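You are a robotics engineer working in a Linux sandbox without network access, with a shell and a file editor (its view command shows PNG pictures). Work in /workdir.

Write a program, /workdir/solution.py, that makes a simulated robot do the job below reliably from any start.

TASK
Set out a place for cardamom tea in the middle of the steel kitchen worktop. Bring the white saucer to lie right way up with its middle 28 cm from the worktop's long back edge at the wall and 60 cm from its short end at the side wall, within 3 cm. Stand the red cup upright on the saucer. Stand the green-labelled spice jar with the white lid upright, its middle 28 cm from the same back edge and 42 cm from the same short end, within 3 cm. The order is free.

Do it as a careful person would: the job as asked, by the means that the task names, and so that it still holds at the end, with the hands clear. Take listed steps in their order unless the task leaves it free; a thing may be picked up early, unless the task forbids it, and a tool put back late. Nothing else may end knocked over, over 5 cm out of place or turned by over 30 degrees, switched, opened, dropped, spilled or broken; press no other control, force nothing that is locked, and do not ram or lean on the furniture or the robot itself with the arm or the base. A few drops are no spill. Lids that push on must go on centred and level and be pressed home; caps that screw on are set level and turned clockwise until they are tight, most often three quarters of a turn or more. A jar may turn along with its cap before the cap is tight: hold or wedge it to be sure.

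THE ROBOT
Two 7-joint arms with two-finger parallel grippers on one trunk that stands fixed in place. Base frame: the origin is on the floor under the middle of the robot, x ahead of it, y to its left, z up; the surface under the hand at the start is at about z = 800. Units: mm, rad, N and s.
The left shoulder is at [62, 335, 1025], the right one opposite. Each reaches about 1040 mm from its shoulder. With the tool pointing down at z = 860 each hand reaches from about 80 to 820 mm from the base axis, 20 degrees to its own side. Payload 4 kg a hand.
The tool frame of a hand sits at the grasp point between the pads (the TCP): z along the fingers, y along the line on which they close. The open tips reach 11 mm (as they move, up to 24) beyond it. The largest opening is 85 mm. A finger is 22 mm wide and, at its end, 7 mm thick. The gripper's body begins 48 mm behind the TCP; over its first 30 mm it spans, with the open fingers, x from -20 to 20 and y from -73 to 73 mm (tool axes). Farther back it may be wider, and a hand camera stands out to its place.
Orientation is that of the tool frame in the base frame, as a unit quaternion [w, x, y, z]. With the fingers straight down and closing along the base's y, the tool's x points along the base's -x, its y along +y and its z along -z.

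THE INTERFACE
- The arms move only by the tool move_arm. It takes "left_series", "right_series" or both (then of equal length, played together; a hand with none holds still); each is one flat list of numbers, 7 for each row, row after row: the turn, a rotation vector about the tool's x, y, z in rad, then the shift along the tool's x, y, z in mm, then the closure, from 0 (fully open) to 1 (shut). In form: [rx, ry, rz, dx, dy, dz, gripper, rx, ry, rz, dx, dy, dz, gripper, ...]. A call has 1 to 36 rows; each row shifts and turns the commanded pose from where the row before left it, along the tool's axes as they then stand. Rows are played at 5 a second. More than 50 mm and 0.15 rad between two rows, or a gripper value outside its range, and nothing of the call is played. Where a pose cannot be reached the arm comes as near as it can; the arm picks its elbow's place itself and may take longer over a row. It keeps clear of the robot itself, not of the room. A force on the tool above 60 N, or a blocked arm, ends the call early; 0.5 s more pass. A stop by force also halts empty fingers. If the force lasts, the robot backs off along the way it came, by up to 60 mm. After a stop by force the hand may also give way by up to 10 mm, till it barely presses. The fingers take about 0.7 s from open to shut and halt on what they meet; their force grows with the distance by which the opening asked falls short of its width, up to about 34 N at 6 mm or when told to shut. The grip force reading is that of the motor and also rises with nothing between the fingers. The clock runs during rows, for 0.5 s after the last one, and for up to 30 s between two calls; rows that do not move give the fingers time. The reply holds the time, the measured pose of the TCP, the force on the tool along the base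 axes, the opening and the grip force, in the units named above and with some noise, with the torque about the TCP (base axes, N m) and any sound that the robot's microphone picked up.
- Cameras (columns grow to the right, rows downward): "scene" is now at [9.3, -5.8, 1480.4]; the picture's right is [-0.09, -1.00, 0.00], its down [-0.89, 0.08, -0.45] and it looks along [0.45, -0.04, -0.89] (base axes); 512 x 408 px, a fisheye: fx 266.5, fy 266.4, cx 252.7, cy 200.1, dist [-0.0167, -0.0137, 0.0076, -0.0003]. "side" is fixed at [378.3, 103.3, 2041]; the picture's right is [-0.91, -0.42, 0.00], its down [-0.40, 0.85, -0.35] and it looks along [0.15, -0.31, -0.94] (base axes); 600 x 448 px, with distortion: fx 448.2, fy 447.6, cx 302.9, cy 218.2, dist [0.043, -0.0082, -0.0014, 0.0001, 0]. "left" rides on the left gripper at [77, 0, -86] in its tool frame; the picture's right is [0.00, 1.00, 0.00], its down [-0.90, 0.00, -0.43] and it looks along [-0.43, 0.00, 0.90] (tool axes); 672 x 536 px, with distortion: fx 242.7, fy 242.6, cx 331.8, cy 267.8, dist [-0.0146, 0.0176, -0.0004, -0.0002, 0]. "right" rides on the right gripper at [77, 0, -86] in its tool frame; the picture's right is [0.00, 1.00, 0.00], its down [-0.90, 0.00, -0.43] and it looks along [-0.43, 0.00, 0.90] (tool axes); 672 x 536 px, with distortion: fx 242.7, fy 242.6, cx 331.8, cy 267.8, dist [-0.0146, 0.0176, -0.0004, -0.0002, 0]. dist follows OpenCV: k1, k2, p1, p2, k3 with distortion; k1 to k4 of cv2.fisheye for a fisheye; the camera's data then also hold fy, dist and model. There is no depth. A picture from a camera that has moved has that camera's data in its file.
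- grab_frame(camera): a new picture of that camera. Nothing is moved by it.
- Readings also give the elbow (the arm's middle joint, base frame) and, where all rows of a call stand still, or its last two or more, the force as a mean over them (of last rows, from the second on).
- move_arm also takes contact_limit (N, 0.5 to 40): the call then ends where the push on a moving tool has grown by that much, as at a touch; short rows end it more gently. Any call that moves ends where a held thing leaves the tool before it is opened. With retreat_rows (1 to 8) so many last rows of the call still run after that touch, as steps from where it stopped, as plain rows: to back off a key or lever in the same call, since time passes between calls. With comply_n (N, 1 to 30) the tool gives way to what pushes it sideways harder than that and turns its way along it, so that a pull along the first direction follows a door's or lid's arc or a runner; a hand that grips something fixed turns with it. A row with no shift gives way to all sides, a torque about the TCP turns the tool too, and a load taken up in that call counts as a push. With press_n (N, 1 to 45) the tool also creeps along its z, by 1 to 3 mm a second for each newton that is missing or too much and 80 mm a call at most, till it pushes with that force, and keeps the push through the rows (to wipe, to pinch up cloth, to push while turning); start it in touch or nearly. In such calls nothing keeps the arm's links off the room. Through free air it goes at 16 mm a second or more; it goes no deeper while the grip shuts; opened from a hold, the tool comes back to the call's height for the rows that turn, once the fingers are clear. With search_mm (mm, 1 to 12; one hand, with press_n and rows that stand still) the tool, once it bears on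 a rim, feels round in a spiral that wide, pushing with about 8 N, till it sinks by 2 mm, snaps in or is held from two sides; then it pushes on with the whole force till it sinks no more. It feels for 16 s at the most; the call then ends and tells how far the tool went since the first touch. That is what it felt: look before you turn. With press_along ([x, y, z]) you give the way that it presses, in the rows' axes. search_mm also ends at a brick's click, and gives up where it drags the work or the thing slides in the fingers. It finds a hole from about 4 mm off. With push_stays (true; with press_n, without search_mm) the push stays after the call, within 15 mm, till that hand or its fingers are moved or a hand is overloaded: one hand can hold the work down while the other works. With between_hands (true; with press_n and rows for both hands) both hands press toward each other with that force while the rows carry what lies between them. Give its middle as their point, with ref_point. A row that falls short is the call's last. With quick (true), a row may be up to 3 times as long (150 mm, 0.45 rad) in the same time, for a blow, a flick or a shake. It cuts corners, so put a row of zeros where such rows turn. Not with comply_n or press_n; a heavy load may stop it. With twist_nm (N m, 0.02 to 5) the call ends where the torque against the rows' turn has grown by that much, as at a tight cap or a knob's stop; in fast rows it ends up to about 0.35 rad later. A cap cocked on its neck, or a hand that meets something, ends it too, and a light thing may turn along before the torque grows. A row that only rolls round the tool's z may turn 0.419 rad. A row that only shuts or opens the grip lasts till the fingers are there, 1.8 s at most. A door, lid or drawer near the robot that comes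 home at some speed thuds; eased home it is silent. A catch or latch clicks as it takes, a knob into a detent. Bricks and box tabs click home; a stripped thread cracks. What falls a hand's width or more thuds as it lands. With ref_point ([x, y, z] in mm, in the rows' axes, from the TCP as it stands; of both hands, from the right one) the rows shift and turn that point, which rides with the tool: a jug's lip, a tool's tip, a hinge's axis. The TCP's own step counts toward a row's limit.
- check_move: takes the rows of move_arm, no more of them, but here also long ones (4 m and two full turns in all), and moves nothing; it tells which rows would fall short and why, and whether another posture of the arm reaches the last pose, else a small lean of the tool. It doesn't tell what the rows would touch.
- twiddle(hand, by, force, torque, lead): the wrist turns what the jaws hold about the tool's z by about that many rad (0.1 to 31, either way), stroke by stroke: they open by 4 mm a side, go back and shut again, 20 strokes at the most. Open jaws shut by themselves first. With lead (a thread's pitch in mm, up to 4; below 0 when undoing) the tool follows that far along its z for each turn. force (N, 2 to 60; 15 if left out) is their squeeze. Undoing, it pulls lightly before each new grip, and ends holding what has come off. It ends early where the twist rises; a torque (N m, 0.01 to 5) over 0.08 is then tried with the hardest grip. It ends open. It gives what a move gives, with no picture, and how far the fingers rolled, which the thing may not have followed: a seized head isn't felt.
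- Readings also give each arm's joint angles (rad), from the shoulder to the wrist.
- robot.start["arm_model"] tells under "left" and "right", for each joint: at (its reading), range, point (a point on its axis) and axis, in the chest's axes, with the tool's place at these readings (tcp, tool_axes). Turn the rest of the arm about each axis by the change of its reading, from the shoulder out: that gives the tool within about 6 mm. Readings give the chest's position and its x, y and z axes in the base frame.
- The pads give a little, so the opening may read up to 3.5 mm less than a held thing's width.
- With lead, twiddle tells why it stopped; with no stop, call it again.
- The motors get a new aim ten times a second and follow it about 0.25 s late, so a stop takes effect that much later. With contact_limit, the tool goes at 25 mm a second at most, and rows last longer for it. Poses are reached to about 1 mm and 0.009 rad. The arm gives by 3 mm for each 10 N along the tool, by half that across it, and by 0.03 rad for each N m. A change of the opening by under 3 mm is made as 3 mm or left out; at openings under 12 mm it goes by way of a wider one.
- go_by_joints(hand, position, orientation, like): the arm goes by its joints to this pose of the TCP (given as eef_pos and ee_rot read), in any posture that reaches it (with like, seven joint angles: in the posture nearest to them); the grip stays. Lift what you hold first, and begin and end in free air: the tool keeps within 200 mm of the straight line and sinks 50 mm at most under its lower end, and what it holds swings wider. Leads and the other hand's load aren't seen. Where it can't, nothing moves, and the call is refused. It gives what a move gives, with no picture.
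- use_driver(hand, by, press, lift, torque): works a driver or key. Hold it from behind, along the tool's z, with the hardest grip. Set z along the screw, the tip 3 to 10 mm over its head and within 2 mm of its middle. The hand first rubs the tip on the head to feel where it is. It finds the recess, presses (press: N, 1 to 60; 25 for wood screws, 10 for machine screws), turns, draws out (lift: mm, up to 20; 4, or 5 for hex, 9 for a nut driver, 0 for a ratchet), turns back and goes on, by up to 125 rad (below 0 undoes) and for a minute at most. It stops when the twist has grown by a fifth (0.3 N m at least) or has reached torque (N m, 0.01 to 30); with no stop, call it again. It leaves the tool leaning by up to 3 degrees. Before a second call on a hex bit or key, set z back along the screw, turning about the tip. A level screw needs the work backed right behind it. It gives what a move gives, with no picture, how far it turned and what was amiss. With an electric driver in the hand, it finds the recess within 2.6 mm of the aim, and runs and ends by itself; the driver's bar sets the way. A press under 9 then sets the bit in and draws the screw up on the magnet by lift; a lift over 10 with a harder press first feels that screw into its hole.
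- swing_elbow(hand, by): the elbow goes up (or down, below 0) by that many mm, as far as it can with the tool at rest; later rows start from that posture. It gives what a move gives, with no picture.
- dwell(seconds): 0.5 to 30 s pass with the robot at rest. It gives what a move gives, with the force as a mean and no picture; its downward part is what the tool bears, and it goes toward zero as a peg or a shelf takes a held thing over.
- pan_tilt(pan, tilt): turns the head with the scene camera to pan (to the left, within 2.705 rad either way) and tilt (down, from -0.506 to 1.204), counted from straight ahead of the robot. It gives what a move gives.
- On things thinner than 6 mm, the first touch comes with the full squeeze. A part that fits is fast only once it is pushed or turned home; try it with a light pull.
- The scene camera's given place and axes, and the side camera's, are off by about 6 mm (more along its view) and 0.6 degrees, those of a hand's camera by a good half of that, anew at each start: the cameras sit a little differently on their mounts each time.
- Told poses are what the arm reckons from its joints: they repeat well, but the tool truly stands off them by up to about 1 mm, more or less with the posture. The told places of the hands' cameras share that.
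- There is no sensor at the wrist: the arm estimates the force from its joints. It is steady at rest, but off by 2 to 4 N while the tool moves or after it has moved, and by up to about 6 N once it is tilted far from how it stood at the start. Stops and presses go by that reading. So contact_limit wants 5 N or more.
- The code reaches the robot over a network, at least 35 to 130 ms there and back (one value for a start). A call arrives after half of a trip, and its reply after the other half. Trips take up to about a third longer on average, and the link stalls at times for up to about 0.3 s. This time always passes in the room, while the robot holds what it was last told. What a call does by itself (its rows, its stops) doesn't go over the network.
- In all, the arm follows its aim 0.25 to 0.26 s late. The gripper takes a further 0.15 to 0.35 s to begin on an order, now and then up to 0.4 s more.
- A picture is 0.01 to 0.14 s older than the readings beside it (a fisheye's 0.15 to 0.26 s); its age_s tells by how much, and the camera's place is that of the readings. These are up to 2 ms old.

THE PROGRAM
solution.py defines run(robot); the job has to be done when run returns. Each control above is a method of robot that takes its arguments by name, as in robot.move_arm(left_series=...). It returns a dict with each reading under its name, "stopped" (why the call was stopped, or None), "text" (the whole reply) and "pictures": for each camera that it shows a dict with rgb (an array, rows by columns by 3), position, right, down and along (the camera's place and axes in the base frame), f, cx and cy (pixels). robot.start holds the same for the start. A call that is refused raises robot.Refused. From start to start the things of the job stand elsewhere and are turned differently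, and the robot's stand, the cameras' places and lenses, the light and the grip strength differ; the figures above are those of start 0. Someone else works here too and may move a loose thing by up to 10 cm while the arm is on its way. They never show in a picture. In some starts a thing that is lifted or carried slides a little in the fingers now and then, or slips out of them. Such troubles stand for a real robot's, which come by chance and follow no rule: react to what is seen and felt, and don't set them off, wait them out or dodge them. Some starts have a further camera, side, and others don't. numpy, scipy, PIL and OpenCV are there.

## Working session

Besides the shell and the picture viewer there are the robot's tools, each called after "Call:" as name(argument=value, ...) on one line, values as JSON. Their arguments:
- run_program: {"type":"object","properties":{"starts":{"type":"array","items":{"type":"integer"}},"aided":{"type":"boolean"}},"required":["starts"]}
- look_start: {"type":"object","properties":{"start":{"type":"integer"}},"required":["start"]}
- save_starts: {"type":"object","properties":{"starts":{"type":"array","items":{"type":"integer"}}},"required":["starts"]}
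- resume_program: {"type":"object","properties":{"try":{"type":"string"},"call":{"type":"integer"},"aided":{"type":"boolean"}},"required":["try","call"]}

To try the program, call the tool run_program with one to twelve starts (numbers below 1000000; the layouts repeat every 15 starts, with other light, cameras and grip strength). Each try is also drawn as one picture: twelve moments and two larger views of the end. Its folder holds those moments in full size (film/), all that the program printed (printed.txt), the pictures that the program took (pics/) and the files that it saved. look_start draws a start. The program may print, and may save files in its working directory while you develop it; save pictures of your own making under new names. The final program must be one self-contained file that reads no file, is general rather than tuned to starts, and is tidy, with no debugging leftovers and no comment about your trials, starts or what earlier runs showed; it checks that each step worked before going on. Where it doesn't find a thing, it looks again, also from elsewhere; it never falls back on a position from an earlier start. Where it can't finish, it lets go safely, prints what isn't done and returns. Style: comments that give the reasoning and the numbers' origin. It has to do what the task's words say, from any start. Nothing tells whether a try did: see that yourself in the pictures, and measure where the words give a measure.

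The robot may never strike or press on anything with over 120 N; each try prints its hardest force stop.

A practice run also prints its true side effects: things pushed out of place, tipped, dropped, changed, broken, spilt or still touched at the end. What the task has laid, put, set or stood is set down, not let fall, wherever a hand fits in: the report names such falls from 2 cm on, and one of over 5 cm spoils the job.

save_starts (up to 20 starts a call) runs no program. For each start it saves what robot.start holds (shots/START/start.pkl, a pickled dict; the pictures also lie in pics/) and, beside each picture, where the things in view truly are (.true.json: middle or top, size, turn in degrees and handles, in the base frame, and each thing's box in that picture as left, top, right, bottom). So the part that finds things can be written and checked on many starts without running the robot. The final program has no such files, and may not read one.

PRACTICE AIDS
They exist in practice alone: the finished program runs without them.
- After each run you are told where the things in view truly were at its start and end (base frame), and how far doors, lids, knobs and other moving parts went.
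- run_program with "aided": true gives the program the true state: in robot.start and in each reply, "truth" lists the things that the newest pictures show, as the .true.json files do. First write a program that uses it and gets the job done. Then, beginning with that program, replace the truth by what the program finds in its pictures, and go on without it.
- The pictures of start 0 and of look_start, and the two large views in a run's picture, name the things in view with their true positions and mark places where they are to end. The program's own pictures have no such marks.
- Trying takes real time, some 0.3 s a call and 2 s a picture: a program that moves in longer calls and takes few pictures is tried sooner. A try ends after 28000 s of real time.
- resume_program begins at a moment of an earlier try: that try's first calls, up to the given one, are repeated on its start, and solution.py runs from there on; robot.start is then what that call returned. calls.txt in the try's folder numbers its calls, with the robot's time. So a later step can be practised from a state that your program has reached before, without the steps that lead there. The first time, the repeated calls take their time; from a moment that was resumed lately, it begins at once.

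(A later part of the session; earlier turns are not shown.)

View /workdir/pics/o.png

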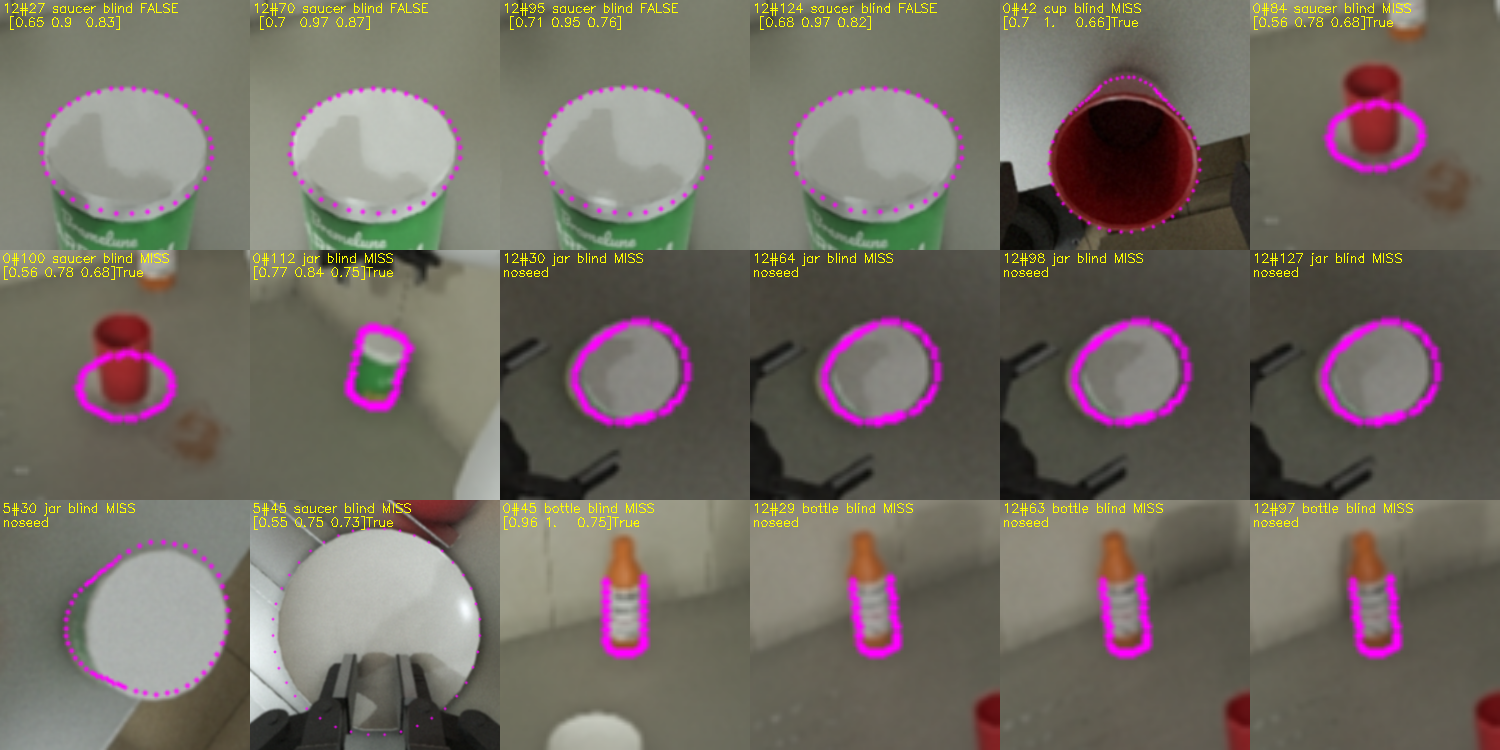

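```bash
cd /workdir; wc -l src/*.py dev/*.py; cat src/10_head.py src/20_arm.py
```

```text
   125 src/10_head.py
   171 src/20_arm.py
   147 src/30_view.py
    85 src/40_worktop.py
   186 src/50_things.py
   314 src/60_plan.py
   298 src/70_job.py
  1326 dev/core.py
    31 dev/ev.py
    46 dev/lib.py
    56 dev/log.py
     7 dev/mont.py
    32 dev/off.py
     8 dev/sub.py
    11 dev/t1.py
    22 dev/t10.py
    33 dev/t2.py
    20 dev/t3.py
    22 dev/t4.py
     8 dev/t5.py
    11 dev/t6.py
    20 dev/t7.py
     8 dev/t8.py
     9 dev/t9.py
    63 dev/xbase.py
  3059 total
"""Set out a place for cardamom tea: the saucer, the red cup on it, the spice jar beside it.

The program finds the corner where the worktop meets its two walls and measures the goals from
it.  It finds the things by fitting their outlines to its pictures.  Each move is tried on a model
of the arm and the kitchen before it is made, and checked by camera afterwards; whatever is not
at its goal is planned afresh from what is seen.

Units are mm, rad and N.  Points are in the robot's base frame unless they are called (u, v):
u is the distance from the side wall, v the distance from the back wall.
"""
import copy
from collections import namedtuple

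import cv2
import numpy as np
from scipy import ndimage
from scipy.spatial.distance import cdist
from scipy.spatial.transform import Rotation

UP = np.array([0.0, 0.0, 1.0])

# From the task: the height of the worktop, the goals as (u, v) and their tolerance.
TOP = 800.0
GOALS = {"saucer": (600.0, 280.0), "jar": (420.0, 280.0)}
TOLERANCE = 30.0

# The kitchen's built-in furniture, measured in pictures from the corner of the walls.
LENGTH, DEPTH = 1865.0, 530.0              # the worktop
SINK = (1085.0, 125.0, 1515.0, 465.0)      # its basin: u0, v0, u1, v1
# What the arms keep off, as boxes (u0, v0, z0, u1, v1, z1) rounded outward.
FAR = 4000.0
COUNTER = np.array([(0, 0, 0, FAR, DEPTH, TOP)])
TOWEL = (900, 320, 1265, 1140, 380, 1460)
FURNITURE = np.array([
    (-FAR, -FAR, 0, 0, FAR, FAR),         # side wall
    (-FAR, -FAR, 0, FAR, 0, FAR),         # back wall
    (0, 0, 1435, FAR, 335, FAR),          # wall cupboards with their knobs
    (855, 0, 1370, FAR, 365, 1480),       # dish rack
    TOWEL,                                # hanging from the rack
    (1020, 0, 1000, 1100, 80, 1230),      # intercom
    (1200, 0, TOP, 1600, 280, 1050),      # tap and washing-up things
    (0, 1070, 0, 620, 1750, 915),         # fridge
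], float)

# Every thing is round.  Its profile is (height, radius at the foot, radius at the top).
PROFILES = {"saucer": (16.0, 32.0, 56.8), "cup": (90.0, 26.5, 33.3),
            "jar": (90.0, 33.8, 35.2), "bottle": (170.0, 26.0, 26.0)}
JOB = ("jar", "saucer", "cup")    # the soap bottle is only an obstacle
SAUCER_FLOOR = 4.0                # height of the dish's floor, felt with a fingertip

# The gripper, from its description.
OPEN = 85.0
FINGER_HALF_WIDTH = 11.0
CAMERA_PLACE = np.array([77.0, 0.0, -86.0])
CAMERA_AXES = np.array([[0, 1, 0], [-0.9, 0, -0.43], [-0.43, 0, 0.9]])

# A thing's pose: the middle of its foot, its axis, and how far off (mm) that may be.
Pose = namedtuple("Pose", "foot axis error")


class Setback(Exception):
    """A step did not go as planned; the scene has to be looked at and planned for again."""


def norm(v):
    return np.linalg.norm(v, axis=-1)


def unit(v):
    return v / (norm(v)[..., None] + 1e-12)


def dot(a, b):
    return np.sum(a * b, axis=-1)


def level(heading):
    """The horizontal unit vector with this heading."""
    return np.stack([np.cos(heading), np.sin(heading), np.zeros_like(heading)], -1)


def heading_of(v):
    return np.arctan2(v[..., 1], v[..., 0])


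def wrap(angle):
    return (angle + np.pi) % (2 * np.pi) - np.pi


def turn_between(a, b):
    """The rotation vector, in base axes, that takes orientation a to b."""
    return Rotation.from_matrix(b @ np.swapaxes(a, -1, -2)).as_rotvec()


def turned(turn, axes):
    return Rotation.from_rotvec(turn).as_matrix() @ axes


def combinations(*values):
    """Every combination of the values, as one flat array for each argument."""
    return [grid.ravel() for grid in np.meshgrid(*values, indexing="ij")]


def tip_reach(opening):
    """How far the fingertips lie beyond the TCP.  They swing on 57 mm links, which gives the
    stated 11 mm when open and 24 mm when shut."""
    return np.sqrt(57.0 ** 2 - (opening / 2 - 6.0) ** 2) - 32.7


class Worktop:
    """The worktop's frame: the corner of the walls, and the heading of u."""

    def __init__(self, corner, heading, error):
        self.corner = np.array([corner[0], corner[1], 0.0])
        self.heading = heading
        self.error = error
        self.axes = np.array([level(heading), level(heading + np.pi / 2), UP])

    def point(self, u, v, z=TOP):
        return self.corner + np.stack(np.broadcast_arrays(u, v, z), -1) @ self.axes

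    def local(self, points):
        return (points - self.corner) @ self.axes.T


# ---------------------------------------------------------------------------------------------
# The arms
# ---------------------------------------------------------------------------------------------

def hand_balls(opening):
    """The hand and wrist as balls (x, y, z, radius) in the tool frame, the fingers first."""
    tip, half = tip_reach(opening), opening / 2
    sides = (-1, 1)
    balls = [(x, s * (half + 4), tip - back, 6)
             for s in sides for x in (-5, 5) for back in (5, 16, 27)]                # pads
    balls += [(0, s * (half + 13), tip - 44, 15) for s in sides]                     # knuckles
    balls += [(0, y, -68, 21) for y in (-53, -26, 0, 26, 53)]                        # linkage
    balls += [(0, s * 42, -92, 23) for s in sides]
    balls += [(0, 0, z, 41) for z in (-100, -130, -160, -195, -230)]                 # body, wrist
    balls += [(0, 0, -268, 50)]
    balls += [(80, 0, -98, 33)] + [(55, s * 25, -160, 28) for s in sides]            # cameras
    return np.array(balls, float)


FINGER_BALLS = 14    # pads and knuckles
GRIP_BALLS = 22      # and the linkage and the front of the body, which close in on a held thing


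class Arm:
    """One arm: a model that works on many postures at once, its readings and its commands."""

    def __init__(self, robot, side, readings):
        self.robot, self.side, self.readings = robot, side, readings
        model = robot.start["arm_model"][side]
        chest = np.array(robot.start["chest axes"], float)
        self.zero = np.array(model["at"])
        self.low, self.high = np.array(model["range"]).T
        self.links = (np.array(model["point"] + [model["tcp"]]) @ chest
                      + robot.start["chest position"])
        self.spindles = unit(np.array(model["axis"]) @ chest)
        self.tool = Rotation.from_matrix((np.array(model["tool_axes"]) @ chest).T).as_matrix()
        self.skews = np.array([np.cross(np.eye(3), axis) for axis in self.spindles])
        self.shoulder = self.links[1]
        # Rows count from the commanded pose, which is not told, so it is kept track of here.
        self.aim = (self.position, self.axes)
        self.asked_opening = min(self.opening, OPEN)

    def reading(self, name):
        return np.array(self.readings[f"{self.side}_{name}"], float)

    @property
    def position(self):
        return self.reading("eef_pos")

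    @property
    def axes(self):
        return Rotation.from_quat(np.roll(self.reading("ee_rot"), -1)).as_matrix()

    @property
    def joints(self):
        return self.reading("joint angles")

    @property
    def opening(self):
        return float(self.reading("grip_width"))

    def forward(self, joints):
        """For n postures: the joints' and the TCP's places, the joints' axes, the tool's axes."""
        change = (np.atleast_2d(joints) - self.zero)[..., None, None]
        n = len(change)
        frame = np.broadcast_to(np.eye(3), (n, 3, 3))
        places, spindles = np.empty((n, 8, 3)), np.empty((n, 7, 3))
        places[:, 0] = self.links[0]
        for j, skew in enumerate(self.skews):
            spindles[:, j] = frame @ self.spindles[j]
            frame = frame @ (np.eye(3) + np.sin(change[:, j]) * skew
                             + (1 - np.cos(change[:, j])) * (skew @ skew))
            places[:, j + 1] = places[:, j] + frame @ (self.links[j + 1] - self.links[j])
        return places, spindles, frame @ self.tool

    def inverse(self, position, axes, joints, rounds):
        """Reach the poses by the least joint motion, as the arm itself does under move_arm.
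        Returns the postures and by how much they miss, a radian counting as 300 mm."""
        for remaining in range(rounds, -1, -1):
            places, spindles, tool = self.forward(joints)
            miss = np.hstack([(position - places[:, 7]) / 300, turn_between(tool, axes)])
            if remaining:
                effect = np.dstack([np.cross(spindles, places[:, 7:] - places[:, :7]) / 300,
                                    spindles])
                damped = np.swapaxes(effect, 1, 2) @ effect + 1e-3 * np.eye(6)
                step = (effect @ np.linalg.solve(damped, miss[..., None]))[..., 0]
                step /= np.maximum(1, np.abs(step).max(1, keepdims=True) / 0.4)
                joints = np.clip(joints + step, self.low, self.high)
        return joints, 300 * norm(miss)

    def posture(self, heading, lean, bend, wrist, swivel=0.0, twist=0.0, roll=0.0):
        """Joint angles for an arm that points along a heading with its elbow up.  The two arms
        are mirrored, so the joints that turn about the links count opposite ways."""
        sign = np.sign(self.spindles[0, 2])
        return np.stack(np.broadcast_arrays(sign * (heading + swivel), lean, sign * swivel, bend,
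                                            sign * twist, wrist, sign * roll), -1)

    def slack(self, joints):
        """The least distance of a joint from the end of its range."""
        return np.minimum(joints - self.low, self.high - joints).min(-1)

    def balls(self, joints, opening):
        """Centres (n, m, 3) and radii (m) of balls that cover the arm, the hand's first."""
        places, spindles, tool = self.forward(joints)
        hand = hand_balls(opening)
        foot, shoulder, elbow, wrist, tcp = (places[:, j, None] for j in (0, 1, 3, 5, 7))
        shares = np.array([0, 0.2, 0.4, 0.6, 0.8])[:, None]
        centres = [tcp + hand[:, :3] @ np.swapaxes(tool, 1, 2),
                   wrist + shares * (elbow - wrist),
                   elbow + np.array([[-40], [40]]) * spindles[:, 3, None],
                   shoulder + shares[::-1] * (elbow - shoulder), (shoulder + foot) / 2, foot]
        # The links are about 90 mm thick and thicker at the joints; the radii add the 10 mm by
        # which the elbow may differ from its forecast.
        radii = np.r_[hand[:, 3], 62, 60, 52, 58, 70, 65, 65, 72, 58, 58, 65, 70, 55, 55]
        return np.concatenate(centres, 1), radii

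    def follow(self, poses, opening=None, speed=150.0, **options):
        """Take the tool through poses (position, axes) in straight lines, at a speed in mm/s.
        Returns why the arm stopped short, or None."""
        if opening is not None:
            self.asked_opening = opening
        closure = 1 - self.asked_opening / OPEN
        position, axes = self.aim
        rows, passed = [], [self.aim]
        for goal, goal_axes in poses:
            shift, turn = goal - position, turn_between(axes, goal_axes)
            # Five rows a second; 400 mm to the radian keeps turns under the rows' 0.15 rad.
            count = int(max(norm(shift), 400 * norm(turn)) * 5 / speed) + 1
            for _ in range(count):
                rows.append([*(turn @ axes / count), *(shift @ axes / count), closure])
                position, axes = position + shift / count, turned(turn / count, axes)
                passed.append((position, axes))
        stopped = None
        for batch in np.array_split(np.array(rows), (len(rows) + 35) // 36):
            reply = self.robot.move_arm(**{f"{self.side}_series": batch.ravel().tolist()},
                                        **options)
            self.readings.update(reply)
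            stopped = reply["stopped"]
            if stopped:
                break
        if not stopped and norm(position - self.position) > 10:
            stopped = "the arm fell short"
        if stopped:
            position = self.position
            axes = min(passed, key=lambda pose: norm(pose[0] - position)
                       + 400 * norm(turn_between(pose[1], self.axes)))[1]
        self.aim = (position, axes)
        return stopped

    def shift(self, by, **options):
        return self.follow([(self.aim[0] + by, self.aim[1])], **options)

    def grip(self, opening):
        """Drive the fingers to an opening; a row that does nothing else waits for them."""
        self.follow([self.aim], opening)

    def swing(self, joints):
        """Go to a posture by the joints.  Returns why that failed, or None."""
        places, _, tool = self.forward(joints)
        position, axes = places[0, 7], tool[0]
        try:
            reply = self.robot.go_by_joints(
                hand=self.side, position=position.tolist(), like=joints.tolist(),
                orientation=np.roll(Rotation.from_matrix(axes).as_quat(), 1).tolist())
        except self.robot.Refused as refusal:
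            return str(refusal)
        self.readings.update(reply)
        self.aim = (self.position, self.axes) if reply["stopped"] else (position, axes)
        return reply["stopped"]
```

```bash
cd /workdir; cat src/30_view.py src/40_worktop.py
```

```text
# ---------------------------------------------------------------------------------------------
# Pictures
# ---------------------------------------------------------------------------------------------

class View:
    """A picture with its camera's geometry, its colour channels and the robot masked out."""

    def __init__(self, name, picture, arms, mount_shift=np.zeros(3)):
        self.name = name
        self.position = np.array(picture["position"], float)
        self.axes = unit(np.array([picture["right"], picture["down"], picture["along"]], float))
        self.focal = np.array([picture["f"], picture.get("fy", picture["f"])])
        self.centre = np.array([picture["cx"], picture["cy"]])
        self.lens = np.array(picture.get("dist", np.zeros(5)), float)
        self.fisheye = picture.get("model") == "fisheye"
        self.on_hand = name in arms
        # The stated errors of the camera's place (mm) and aim (rad).
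        self.place_error, self.aim_error = (2.0, 0.006) if self.on_hand else (8.0, 0.012)
        if self.on_hand:
            self.position = self.position + arms[name].axes @ mount_shift

        # Ratios and logarithms do not change with the exposure; the added grey levels keep the
        # grain of dark pixels from passing for colour.
        r, g, b = cv2.split(cv2.GaussianBlur(np.asarray(picture["rgb"], np.float32), (0, 0), 0.6))
        total = r + g + b + 30
        light, label = np.log(total), (g - b) / total
        orange = np.minimum(r - g, 1.5 * (g - b)) / total
        self.channels = {
            "light": light,
            "warm": (r - b) / total,
            "red": (r - 2 * g + np.minimum(g, b)) / total,    # orange gives about nothing
            "green": (g - np.maximum(r, b)) / total,
            "orange": orange,
            "label": label,                                   # green and yellow alike
            "white or label": light + 5 * label,
            "white or orange": light + 5 * orange,
        }
        self.edges = edge_field([light, 4 * (r - g) / total, 4 * label])
        self.free = self.unhidden(total, arms)

    def project(self, points):
        """Pixels (column, row) of points; far outside the picture for those behind the lens."""
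        x, y, z = np.moveaxis((points - self.position) @ self.axes.T, -1, 0)
        k = self.lens
        if self.fisheye:
            off_axis = np.hypot(x, y) + 1e-9
            angle = np.arctan2(off_axis, z)
            scale = angle * np.polyval([*k[3::-1], 1], angle ** 2) / off_axis
            x, y = x * scale, y * scale
        else:
            x, y = x / np.maximum(z, 1), y / np.maximum(z, 1)
            r2 = np.minimum(x * x + y * y, 5)
            scale = 1 + r2 * (k[0] + r2 * (k[1] + r2 * k[4]))
            x, y = (x * scale + 2 * k[2] * x * y + k[3] * (r2 + 2 * x * x),
                    y * scale + 2 * k[3] * x * y + k[2] * (r2 + 2 * y * y))
        return np.where((z > 1)[..., None], np.stack([x, y], -1) * self.focal + self.centre, -1e4)

    def locate(self, pixel, z):
        """The point at height z that is seen at a pixel."""
        matrix = np.array([[self.focal[0], 0, self.centre[0]],
                           [0, self.focal[1], self.centre[1]], [0, 0, 1]])
        undistort = cv2.fisheye.undistortPoints if self.fisheye else cv2.undistortPoints
        ray = np.append(undistort(np.array([[pixel]], float), matrix, self.lens), 1) @ self.axes
        return self.position + ray * (z - self.position[2]) / min(ray[2], -1e-3)

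    def unhidden(self, total, arms):
        """1 where a pixel shows the room, 0 where it shows the robot or the fisheye's black rim."""
        free = np.ones(total.shape, np.uint8)
        if self.fisheye:
            free = cv2.erode((cv2.blur(total, (9, 9)) > 50).astype(np.uint8), np.ones((15, 15)))
        for side, arm in arms.items():
            if side == self.name:
                outlines = [self.project(arm.position + part @ arm.axes.T)
                            for part in gripper_parts(arm.opening)]
            else:
                centres, radii = arm.balls(arm.joints, arm.opening)
                outlines = self.project(centres[0, :, None] + radii[:, None, None]
                                        * ring(unit(centres[0] - self.position), 12))
            for outline in outlines:
                if np.abs(outline).max() < 5000:
                    cv2.fillConvexPoly(free, cv2.convexHull(outline.astype(np.int32)), 0)
        return free.astype(np.float32)

    @staticmethod
    def read(image, pixels):
        """The image's values at pixels of any shape (..., m, 2); 0 outside it."""
        flat = pixels.reshape(-1, *pixels.shape[-2:]).astype(np.float32)
        return cv2.remap(image, flat, None, cv2.INTER_LINEAR).reshape(pixels.shape[:-1] + image.shape[2:])

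    def sample(self, channel, points):
        """A channel's values at points, and which of the points can be seen."""
        pixels = self.project(points)
        return self.read(self.channels[channel], pixels), self.read(self.free, pixels) > 0.99

    def without(self, mask):
        """This view with more pixels hidden."""
        view = copy.copy(self)
        view.free = self.free * (1 - cv2.dilate(mask.astype(np.float32), np.ones((5, 5))))
        return view

    def pixel_size(self, point):
        return norm(point - self.position) / self.focal[0]

    def error_at(self, point):
        """How far the camera's errors may shift a point along the worktop; more at a low angle."""
        distance = norm(point - self.position)
        slant = distance / max(self.position[2] - point[2], 20.0)
        return (self.place_error + self.aim_error * distance) * slant


def edge_field(channels):
    """Sharp edges as vectors at twice their angle, so that light-to-dark equals dark-to-light:
    in the arm's shadow white is as grey as the steel.  Any clear edge has a length near 1.
    Comes in three degrees of blur, each with its width in pixels."""
    double = energy = 0
    for channel in channels:
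        # Taking off a wider blur removes soft shadows and glare.
        dy, dx = np.gradient(cv2.GaussianBlur(channel, (0, 0), 0.8)
                             - 0.7 * cv2.GaussianBlur(channel, (0, 0), 3))
        double = double + np.dstack([dx * dx - dy * dy, 2 * dx * dy])
        energy = energy + dx * dx + dy * dy
    grain = 3 * np.median(energy) + 0.005 ** 2
    field = double / (cv2.dilate(energy, np.ones((5, 5))) + grain)[..., None]
    return {width: cv2.GaussianBlur(field, (0, 0), width) * float(np.hypot(1, width))
            for width in (0.4, 1.5, 3.5)}


def ring(axes, count):
    """For n axes, unit vectors (n, count, 3) spread evenly round each."""
    first = unit(np.cross(axes, [0.6, 0.3, 0.74]))[:, None]    # any vector off the usual axes
    second = np.cross(axes[:, None], first)
    angles = np.linspace(0, 2 * np.pi, count, endpoint=False)[:, None]
    return first * np.cos(angles) + second * np.sin(angles)


def gripper_parts(opening):
    """Corners, in the tool frame, of blocks that cover what a hand camera sees of its gripper."""
    tip, half = tip_reach(opening), opening / 2
    blocks = [(14, [(half - 2.5, tip + 2), (half + 10, tip + 2),
                    (half + 12, tip - 40), (half - 2.5, tip - 40)]),                   # pad
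              (17, [(half - 1, tip - 34), (half + 27, tip - 42), (72, -72), (half, -72)]),  # link
              (21, [(half - 2, tip - 40), (half + 16, tip - 40), (24, -80), (4, -80)]),     # lever
              (33, [(0, -58), (24, -58), (30, -85), (0, -85)])]                        # palm
    return [np.array([(x, side * y, z) for y, z in corners for x in (-width, width)])
            for width, corners in blocks for side in (-1, 1)]


# ---------------------------------------------------------------------------------------------
# Finding the worktop
# ---------------------------------------------------------------------------------------------

# The worktop's edges as (u0, v0, u1, v1, channel, the channel's usual step across the edge as u
# or v grows): tiles and cooker are lighter than the steel, the doors warmer, the basin cooler.
EDGES = [(0, DEPTH, LENGTH, DEPTH, "warm", 0.08), (0, 0, LENGTH, 0, "light", -0.2),
         (0, 0, 0, DEPTH, "light", -0.15), (LENGTH, 0, LENGTH, DEPTH, "light", 0.3),
         (SINK[0], SINK[1], SINK[0], SINK[3], "warm", -0.025),
         (SINK[2], SINK[1], SINK[2], SINK[3], "warm", 0.025),
         (SINK[0], SINK[1], SINK[2], SINK[1], "warm", -0.025)]


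def find_worktop(views):
    """Slide and turn the pattern of edges over a plan made of the head's pictures.
    Returns the best frame and the share of the pattern that it matches."""
    cell, half = 10.0, 190    # the plan reaches 1.9 m each way, twice as far as an arm
    x, y = np.meshgrid(*[np.arange(-half, half + 1) * cell] * 2)
    points = np.stack([x, y, np.full_like(x, TOP)], -1)
    plan = np.zeros(x.shape + (3,), np.float32)
    for view in views:
        light, seen = view.sample("light", points)
        plan += np.dstack([light, view.sample("warm", points)[0], seen]) * seen[..., None]
    plan = cv2.blur(plan / np.maximum(plan[..., 2:], 1), (3, 3))
    in_front = ((x < 0) & (y < -DEPTH)).astype(np.uint8)    # corners that leave the robot room

    def moved(image, du, dv):
        return np.roll(image, (-round(dv / cell), -round(du / cell)), (0, 1))

    def match(heading):
        turn = cv2.getRotationMatrix2D((half, half), np.degrees(heading), 1)
        light, warm, seen = cv2.split(cv2.warpAffine(plan, turn, x.shape))
        score, most = 0, 0
        for u0, v0, u1, v1, channel, usual in EDGES:
            image = light if channel == "light" else warm
            du, dv = (20, 0) if u0 == u1 else (0, 20)
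            # An edge that is in sight but does not show counts against the match.
            step = np.clip((moved(image, du, dv) - moved(image, -du, -dv)) / usual, 0, 1) * 1.5 - 0.5
            step *= moved(seen, du, dv) * moved(seen, -du, -dv) > 0.99
            size = (int((u1 - u0) / cell) + 1, int((v1 - v0) / cell) + 1)
            weight = max(size) * (2 if u0 == u1 else 1)    # only the short edges tell u
            score = score + weight * moved(cv2.blur(step, size), (u0 + u1) / 2, (v0 + v1) / 2)
            most += weight
        _, best, _, (column, row) = cv2.minMaxLoc(score, in_front)
        corner = Worktop((0, 0), heading, 0).point((column - half) * cell, (row - half) * cell)
        return best / most, heading, tuple(corner)

    heading = max(match(h) for h in np.radians(np.arange(0, 360, 3)))[1]
    share, heading, corner = max(match(heading + h) for h in np.radians(np.arange(-2, 2.1, 0.5)))
    return Worktop(corner, heading, views[0].error_at(np.array(corner))), share


def measure_worktop(views, rough):
    """Measure the two wall edges in hand-camera pictures; None unless both show clearly.
    Where steel meets tile there is a dark crease, in light and in shadow alike."""
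    offsets = np.arange(-110.0, 111.0)    # well over the error of the rough frame
    flank = 14                            # the crease fades within this many mm

    def crease(points):
        """For each offset, the mean strength of a crease along it."""
        total, length = 0, 0
        for view in views:
            light, seen = view.sample("light", points)
            depth = np.minimum(np.roll(light, flank, 1), np.roll(light, -flank, 1)) - light
            seen = (seen & np.roll(seen, flank, 1) & np.roll(seen, -flank, 1)
                    & (np.abs(offsets) < offsets[-1] - flank))
            total = total + 10 * (np.tanh(depth / 0.15) * seen).sum(0)
            length = length + 10 * seen.sum(0)
        return total / np.maximum(length, 250)    # a short piece of edge counts for less

    along_back = np.arange(30.0, SINK[0], 10)[:, None]
    along_side = np.arange(30.0, DEPTH, 10)[:, None]
    middle = rough.point(SINK[0] / 2, DEPTH / 2)
    best, found = 0, None
    for heading in rough.heading + np.radians(np.arange(-4, 4.1, 0.2)):
        frame = Worktop(Worktop(middle, heading, 0).point(-SINK[0] / 2, -DEPTH / 2), heading, 0)
        back = crease(frame.point(along_back, offsets))
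        side = crease(frame.point(offsets, along_side))
        if min(back.max(), side.max()) > 0.25 and 2 * back.max() + side.max() > best:
            best = 2 * back.max() + side.max()    # the back edge is twice as long
            found = Worktop(frame.point(offsets[side.argmax()], offsets[back.argmax()]), heading, 5)
            found.dbg = (back, side)
    return found
```

```bash
cd /workdir; cat src/50_things.py
```

```text
# ---------------------------------------------------------------------------------------------
# Finding the things
# ---------------------------------------------------------------------------------------------

# The channel in which each thing mostly outshines its surroundings, and a clear step in it.
CONTRASTS = {"cup": ("red", 0.2), "jar": ("white or label", 0.3),
             "bottle": ("white or orange", 0.3), "saucer": ("light", 0.25)}
# A patch of colour tells where to start fitting: (channel, its least value, the patch's height).
PATCHES = {"cup": ("red", 0.28, 50), "jar": ("green", 0.09, 45), "bottle": ("orange", 0.16, 12)}

# score: how well the outline matches; in_sight: the share of it that nothing hides; edged: the
# share of that which lies on an edge.
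Fit = namedtuple("Fit", "score in_sight edged foot axis")


def outline(name, feet, axes, eye):
    """The outline that n poses of a thing show to an eye: points (n, m, 3), their outward
    directions, and which of the points belong to it."""
    height, *radii = PROFILES[name]
    flare = (radii[1] - radii[0]) / height
    feet, axis, spokes = feet[:, None], axes[:, None], ring(axes, 40)
    points, tangents, counts = [], [], []
    # A rim is outline where just one of its end face and the wall is turned to the eye.  The
    # bottle narrows toward its top, so only its lower part is used.
    for end in (0,) if name == "bottle" else (0, 1):
        rim = feet + end * height * axis + radii[end] * spokes
        points.append(rim)
        tangents.append(np.cross(axis, spokes))
        counts.append((dot(eye - rim, spokes - flare * axis) > 0)
                      != (dot(eye - rim, axis) * (2 * end - 1) > 0))
    # The wall is outline along the two lines where the sight grazes it.
    above = dot(eye - feet, axis)[..., None]
    toward = eye - feet - above * axis
    cosine = (radii[0] + flare * above) / (norm(toward)[..., None] + 1e-9)
    sine = np.sqrt(np.maximum(1 - cosine ** 2, 0))
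    z = np.arange(4, min(height, 110), 8.0)[:, None]
    for side in (-1, 1):
        spoke = cosine * unit(toward) + side * sine * np.cross(axis, unit(toward))
        line = feet + z * axis + (radii[0] + flare * z) * spoke
        points.append(line)
        tangents.append(np.broadcast_to(axis + flare * spoke, line.shape))
        counts.append(np.broadcast_to(sine[..., 0] > 0.5, line.shape[:2]))    # not seen end on
    points, tangents, counts = (np.concatenate(a, 1) for a in (points, tangents, counts))
    outward = unit(np.cross(tangents, eye - points))
    outward *= np.sign(dot(outward, points - feet - height / 2 * axis))[..., None]
    return points, outward, counts


def best_fit(view, name, feet, axes, spacing):
    """Of n poses that lie a spacing (mm) apart, the one whose outline matches the picture best."""
    points, outward, counts = outline(name, feet, axes, view.position)
    pixels = view.project(points)
    normals = unit(view.project(points + outward) - pixels)
    doubled = np.stack([normals[..., 0] ** 2 - normals[..., 1] ** 2, 2 * normals.prod(-1)], -1)
    blur = 0.5 * spacing / view.pixel_size(feet[0] + PROFILES[name][0] * axes[0])
    edges = view.edges[min(view.edges, key=lambda width: abs(width - blur))]
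    probe = max(2 * blur, 1.5) * normals
    channel, step = CONTRASTS[name]
    inside, outside = (view.read(view.channels[channel], pixels + s * probe) for s in (-1, 1))
    match = dot(view.read(edges, pixels), doubled) + 0.5 * np.tanh((inside - outside) / step)
    seen = counts & (view.read(view.free, pixels) > 0.99)
    # Hidden outline counts as a weak edge, so that a fit is drawn neither under cover nor out.
    scores = (np.where(seen, match, 0.2) * counts).sum(1) / counts.sum(1)
    i = scores.argmax()
    # The profiles hold to about a millimetre, and no edge is placed better than to a pixel.
    near = np.linspace(-1, 1, 7)[:, None, None] * max(1.2 / view.pixel_size(points[i, 0]), 1)
    edged = dot(view.read(view.edges[min(view.edges)], pixels[i] + near * normals[i]), doubled[i])
    return Fit(scores[i], seen[i].sum() / counts[i].sum(),
               ((edged.max(0) > 0.3) & seen[i]).sum() / max(seen[i].sum(), 1), feet[i], axes[i])


def fit_standing(view, name, foot):
    """Fit an upright thing within 35 mm of a guess, on ever finer grids."""
    for spacing, count in ((5.0, 7), (1.5, 4), (0.5, 3)):
        shifts = spacing * np.arange(-count, count + 1)
        feet = foot + np.column_stack(combinations(shifts, shifts, [0]))
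        fit = best_fit(view, name, feet, np.tile(UP, (len(feet), 1)), spacing)
        foot = fit.foot
    return fit


def silhouette(view, name, pose, shares=(0, 1)):
    """The pixels that a thing covers between two shares of its height."""
    height, *radii = PROFILES[name]
    rims = np.vstack([view.project(pose.foot + share * height * pose.axis
                                   + np.interp(share, (0, 1), radii) * ring(pose.axis[None], 24)[0])
                      for share in shares])
    mask = np.zeros(view.free.shape, np.uint8)
    if np.abs(rims).max() < 5000:
        cv2.fillConvexPoly(mask, cv2.convexHull(np.round(rims).astype(np.int32)), 1)
    return mask > 0


def has_its_colours(view, name, fit):
    """Whether the inside of a fitted outline is coloured like the thing."""
    whole = silhouette(view, name, fit) & (view.free > 0)

    def share(region, channel, least):
        return (view.channels[channel][region] > least).sum() / max(region.sum(), 1)

    if name == "cup":
        return share(whole, "red", 0.2) > 0.7
    if name == "bottle":
        return share(whole, "orange", 0.12) > 0.15
    if name == "jar":    # seen from above, the lid hides the label
        body = whole & ~silhouette(view, name, fit, (0.86, 1))
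        return body.sum() < 0.2 * whole.sum() or share(body, "green", 0.05) > 0.2
    # The saucer is not much darker than what lies round it, even where the steel glares.
    around = (cv2.dilate(whole.astype(np.uint8), np.ones((9, 9))) > whole) & (view.free > 0)
    return around.any() and share(whole, "light", np.median(view.channels["light"][around]) - 0.1) > 0.4


def patch_pixels(view, name):
    """The middles of the largest patches of a thing's colour."""
    channel, least, _ = PATCHES[name]
    mask = ((view.channels[channel] > least) & (view.free > 0)).astype(np.uint8)
    mask = cv2.morphologyEx(mask, cv2.MORPH_CLOSE, np.ones((5, 5)))
    _, _, stats, middles = cv2.connectedComponentsWithStats(mask)
    areas = stats[1:, cv2.CC_STAT_AREA]
    return [middles[i + 1] for i in np.argsort(-areas)[:5] if areas[i] >= 12]


def disc_places(view, worktop):
    """Where a plan of the worktop shows a light disc of the saucer's size."""
    cell = 3.0
    height, _, radius = PROFILES["saucer"]
    u, v = np.meshgrid(np.arange(-60, SINK[0] + 120, cell), np.arange(-60, DEPTH + 120, cell))
    light, seen = view.sample("light", worktop.point(u, v, TOP + height))
    slope = np.array(np.gradient(cv2.GaussianBlur(light, (0, 0), 1.0)))
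    # Only an edge's direction counts, so that glare on the steel does not outweigh the rim.
    slope *= ndimage.binary_erosion(seen, iterations=3) / (np.hypot(*slope) + 0.02)
    spokes = np.mgrid[-24:25, -24:25] * cell
    band = np.exp(-((np.hypot(*spokes) - radius) / 4) ** 2)
    kernels = -spokes * band / (radius * band.sum())
    votes = sum(cv2.filter2D(s, -1, k, borderType=cv2.BORDER_CONSTANT)
                for s, k in zip(slope, kernels))
    peaks = np.flatnonzero((votes == ndimage.maximum_filter(votes, 15)) & (votes > 0.1))
    peaks = peaks[np.argsort(-votes.ravel()[peaks])[:4]]
    return list(worktop.point(u.ravel()[peaks], v.ravel()[peaks]))


def find_thing(view, name, worktop, known):
    """The best fit of a thing in a picture, or None if nothing there is clearly that thing."""
    # What has the colour of cup or jar may be standing in front of the other things.
    for other in {"cup", "jar"} - {name, name == "bottle" and "cup"}:
        channel, least, _ = PATCHES[other]
        view = view.without(view.channels[channel] > least)
    if name == "saucer":
        if "jar" in known:    # from close by, the white lid looks as big as the saucer
            view = view.without(silhouette(view, "jar", known["jar"]))
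        guesses = disc_places(view, worktop)
    else:
        height = PATCHES[name][2]
        guesses = [view.locate(pixel, TOP + height) - height * UP
                   for pixel in patch_pixels(view, name)]
    if name in known:
        guesses.insert(0, np.append(known[name].foot[:2], TOP))
    fits = []
    for guess in guesses:
        u, v, _ = worktop.local(guess)
        if -40 < u < SINK[0] + 60 and -20 < v < DEPTH + 50:
            if name == "cup" and "saucer" in known and norm(guess - known["saucer"].foot) < 35:
                guess = guess + SAUCER_FLOOR * UP
            fit = fit_standing(view, name, guess)
            DBG.append((name, fit, has_its_colours(view, name, fit)))
            # Less outline is needed to confirm a thing where it is expected than to find it anew.
            expected = name in known and norm(fit.foot - known[name].foot) < 10 + known[name].error
            if (fit.in_sight > (0.35 if expected else 0.55) and fit.edged > (0.65 if expected else 0.75)
                    and has_its_colours(view, name, fit)):
                fits.append(fit)
    return max(fits, key=lambda fit: fit.score, default=None)

DBG=[]

def finger_evidence(view, arm, shifts):
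    """How well the open pads' inner edges show, were the camera shifted along the tool's y."""
    x, shift = np.meshgrid(np.arange(-2.0, 5.0), shifts)
    evidence = 0
    for side in (-1, 1):
        for inward in (-1, 1):    # the room between the pads is lighter than they are
            y = side * (arm.opening / 2 - 1.2 * inward) - shift
            points = np.stack([x, y, np.full_like(x, tip_reach(OPEN))], -1)
            evidence += inward * view.sample("light", arm.position + points @ arm.axes.T)[0].mean(1)
    return evidence
```

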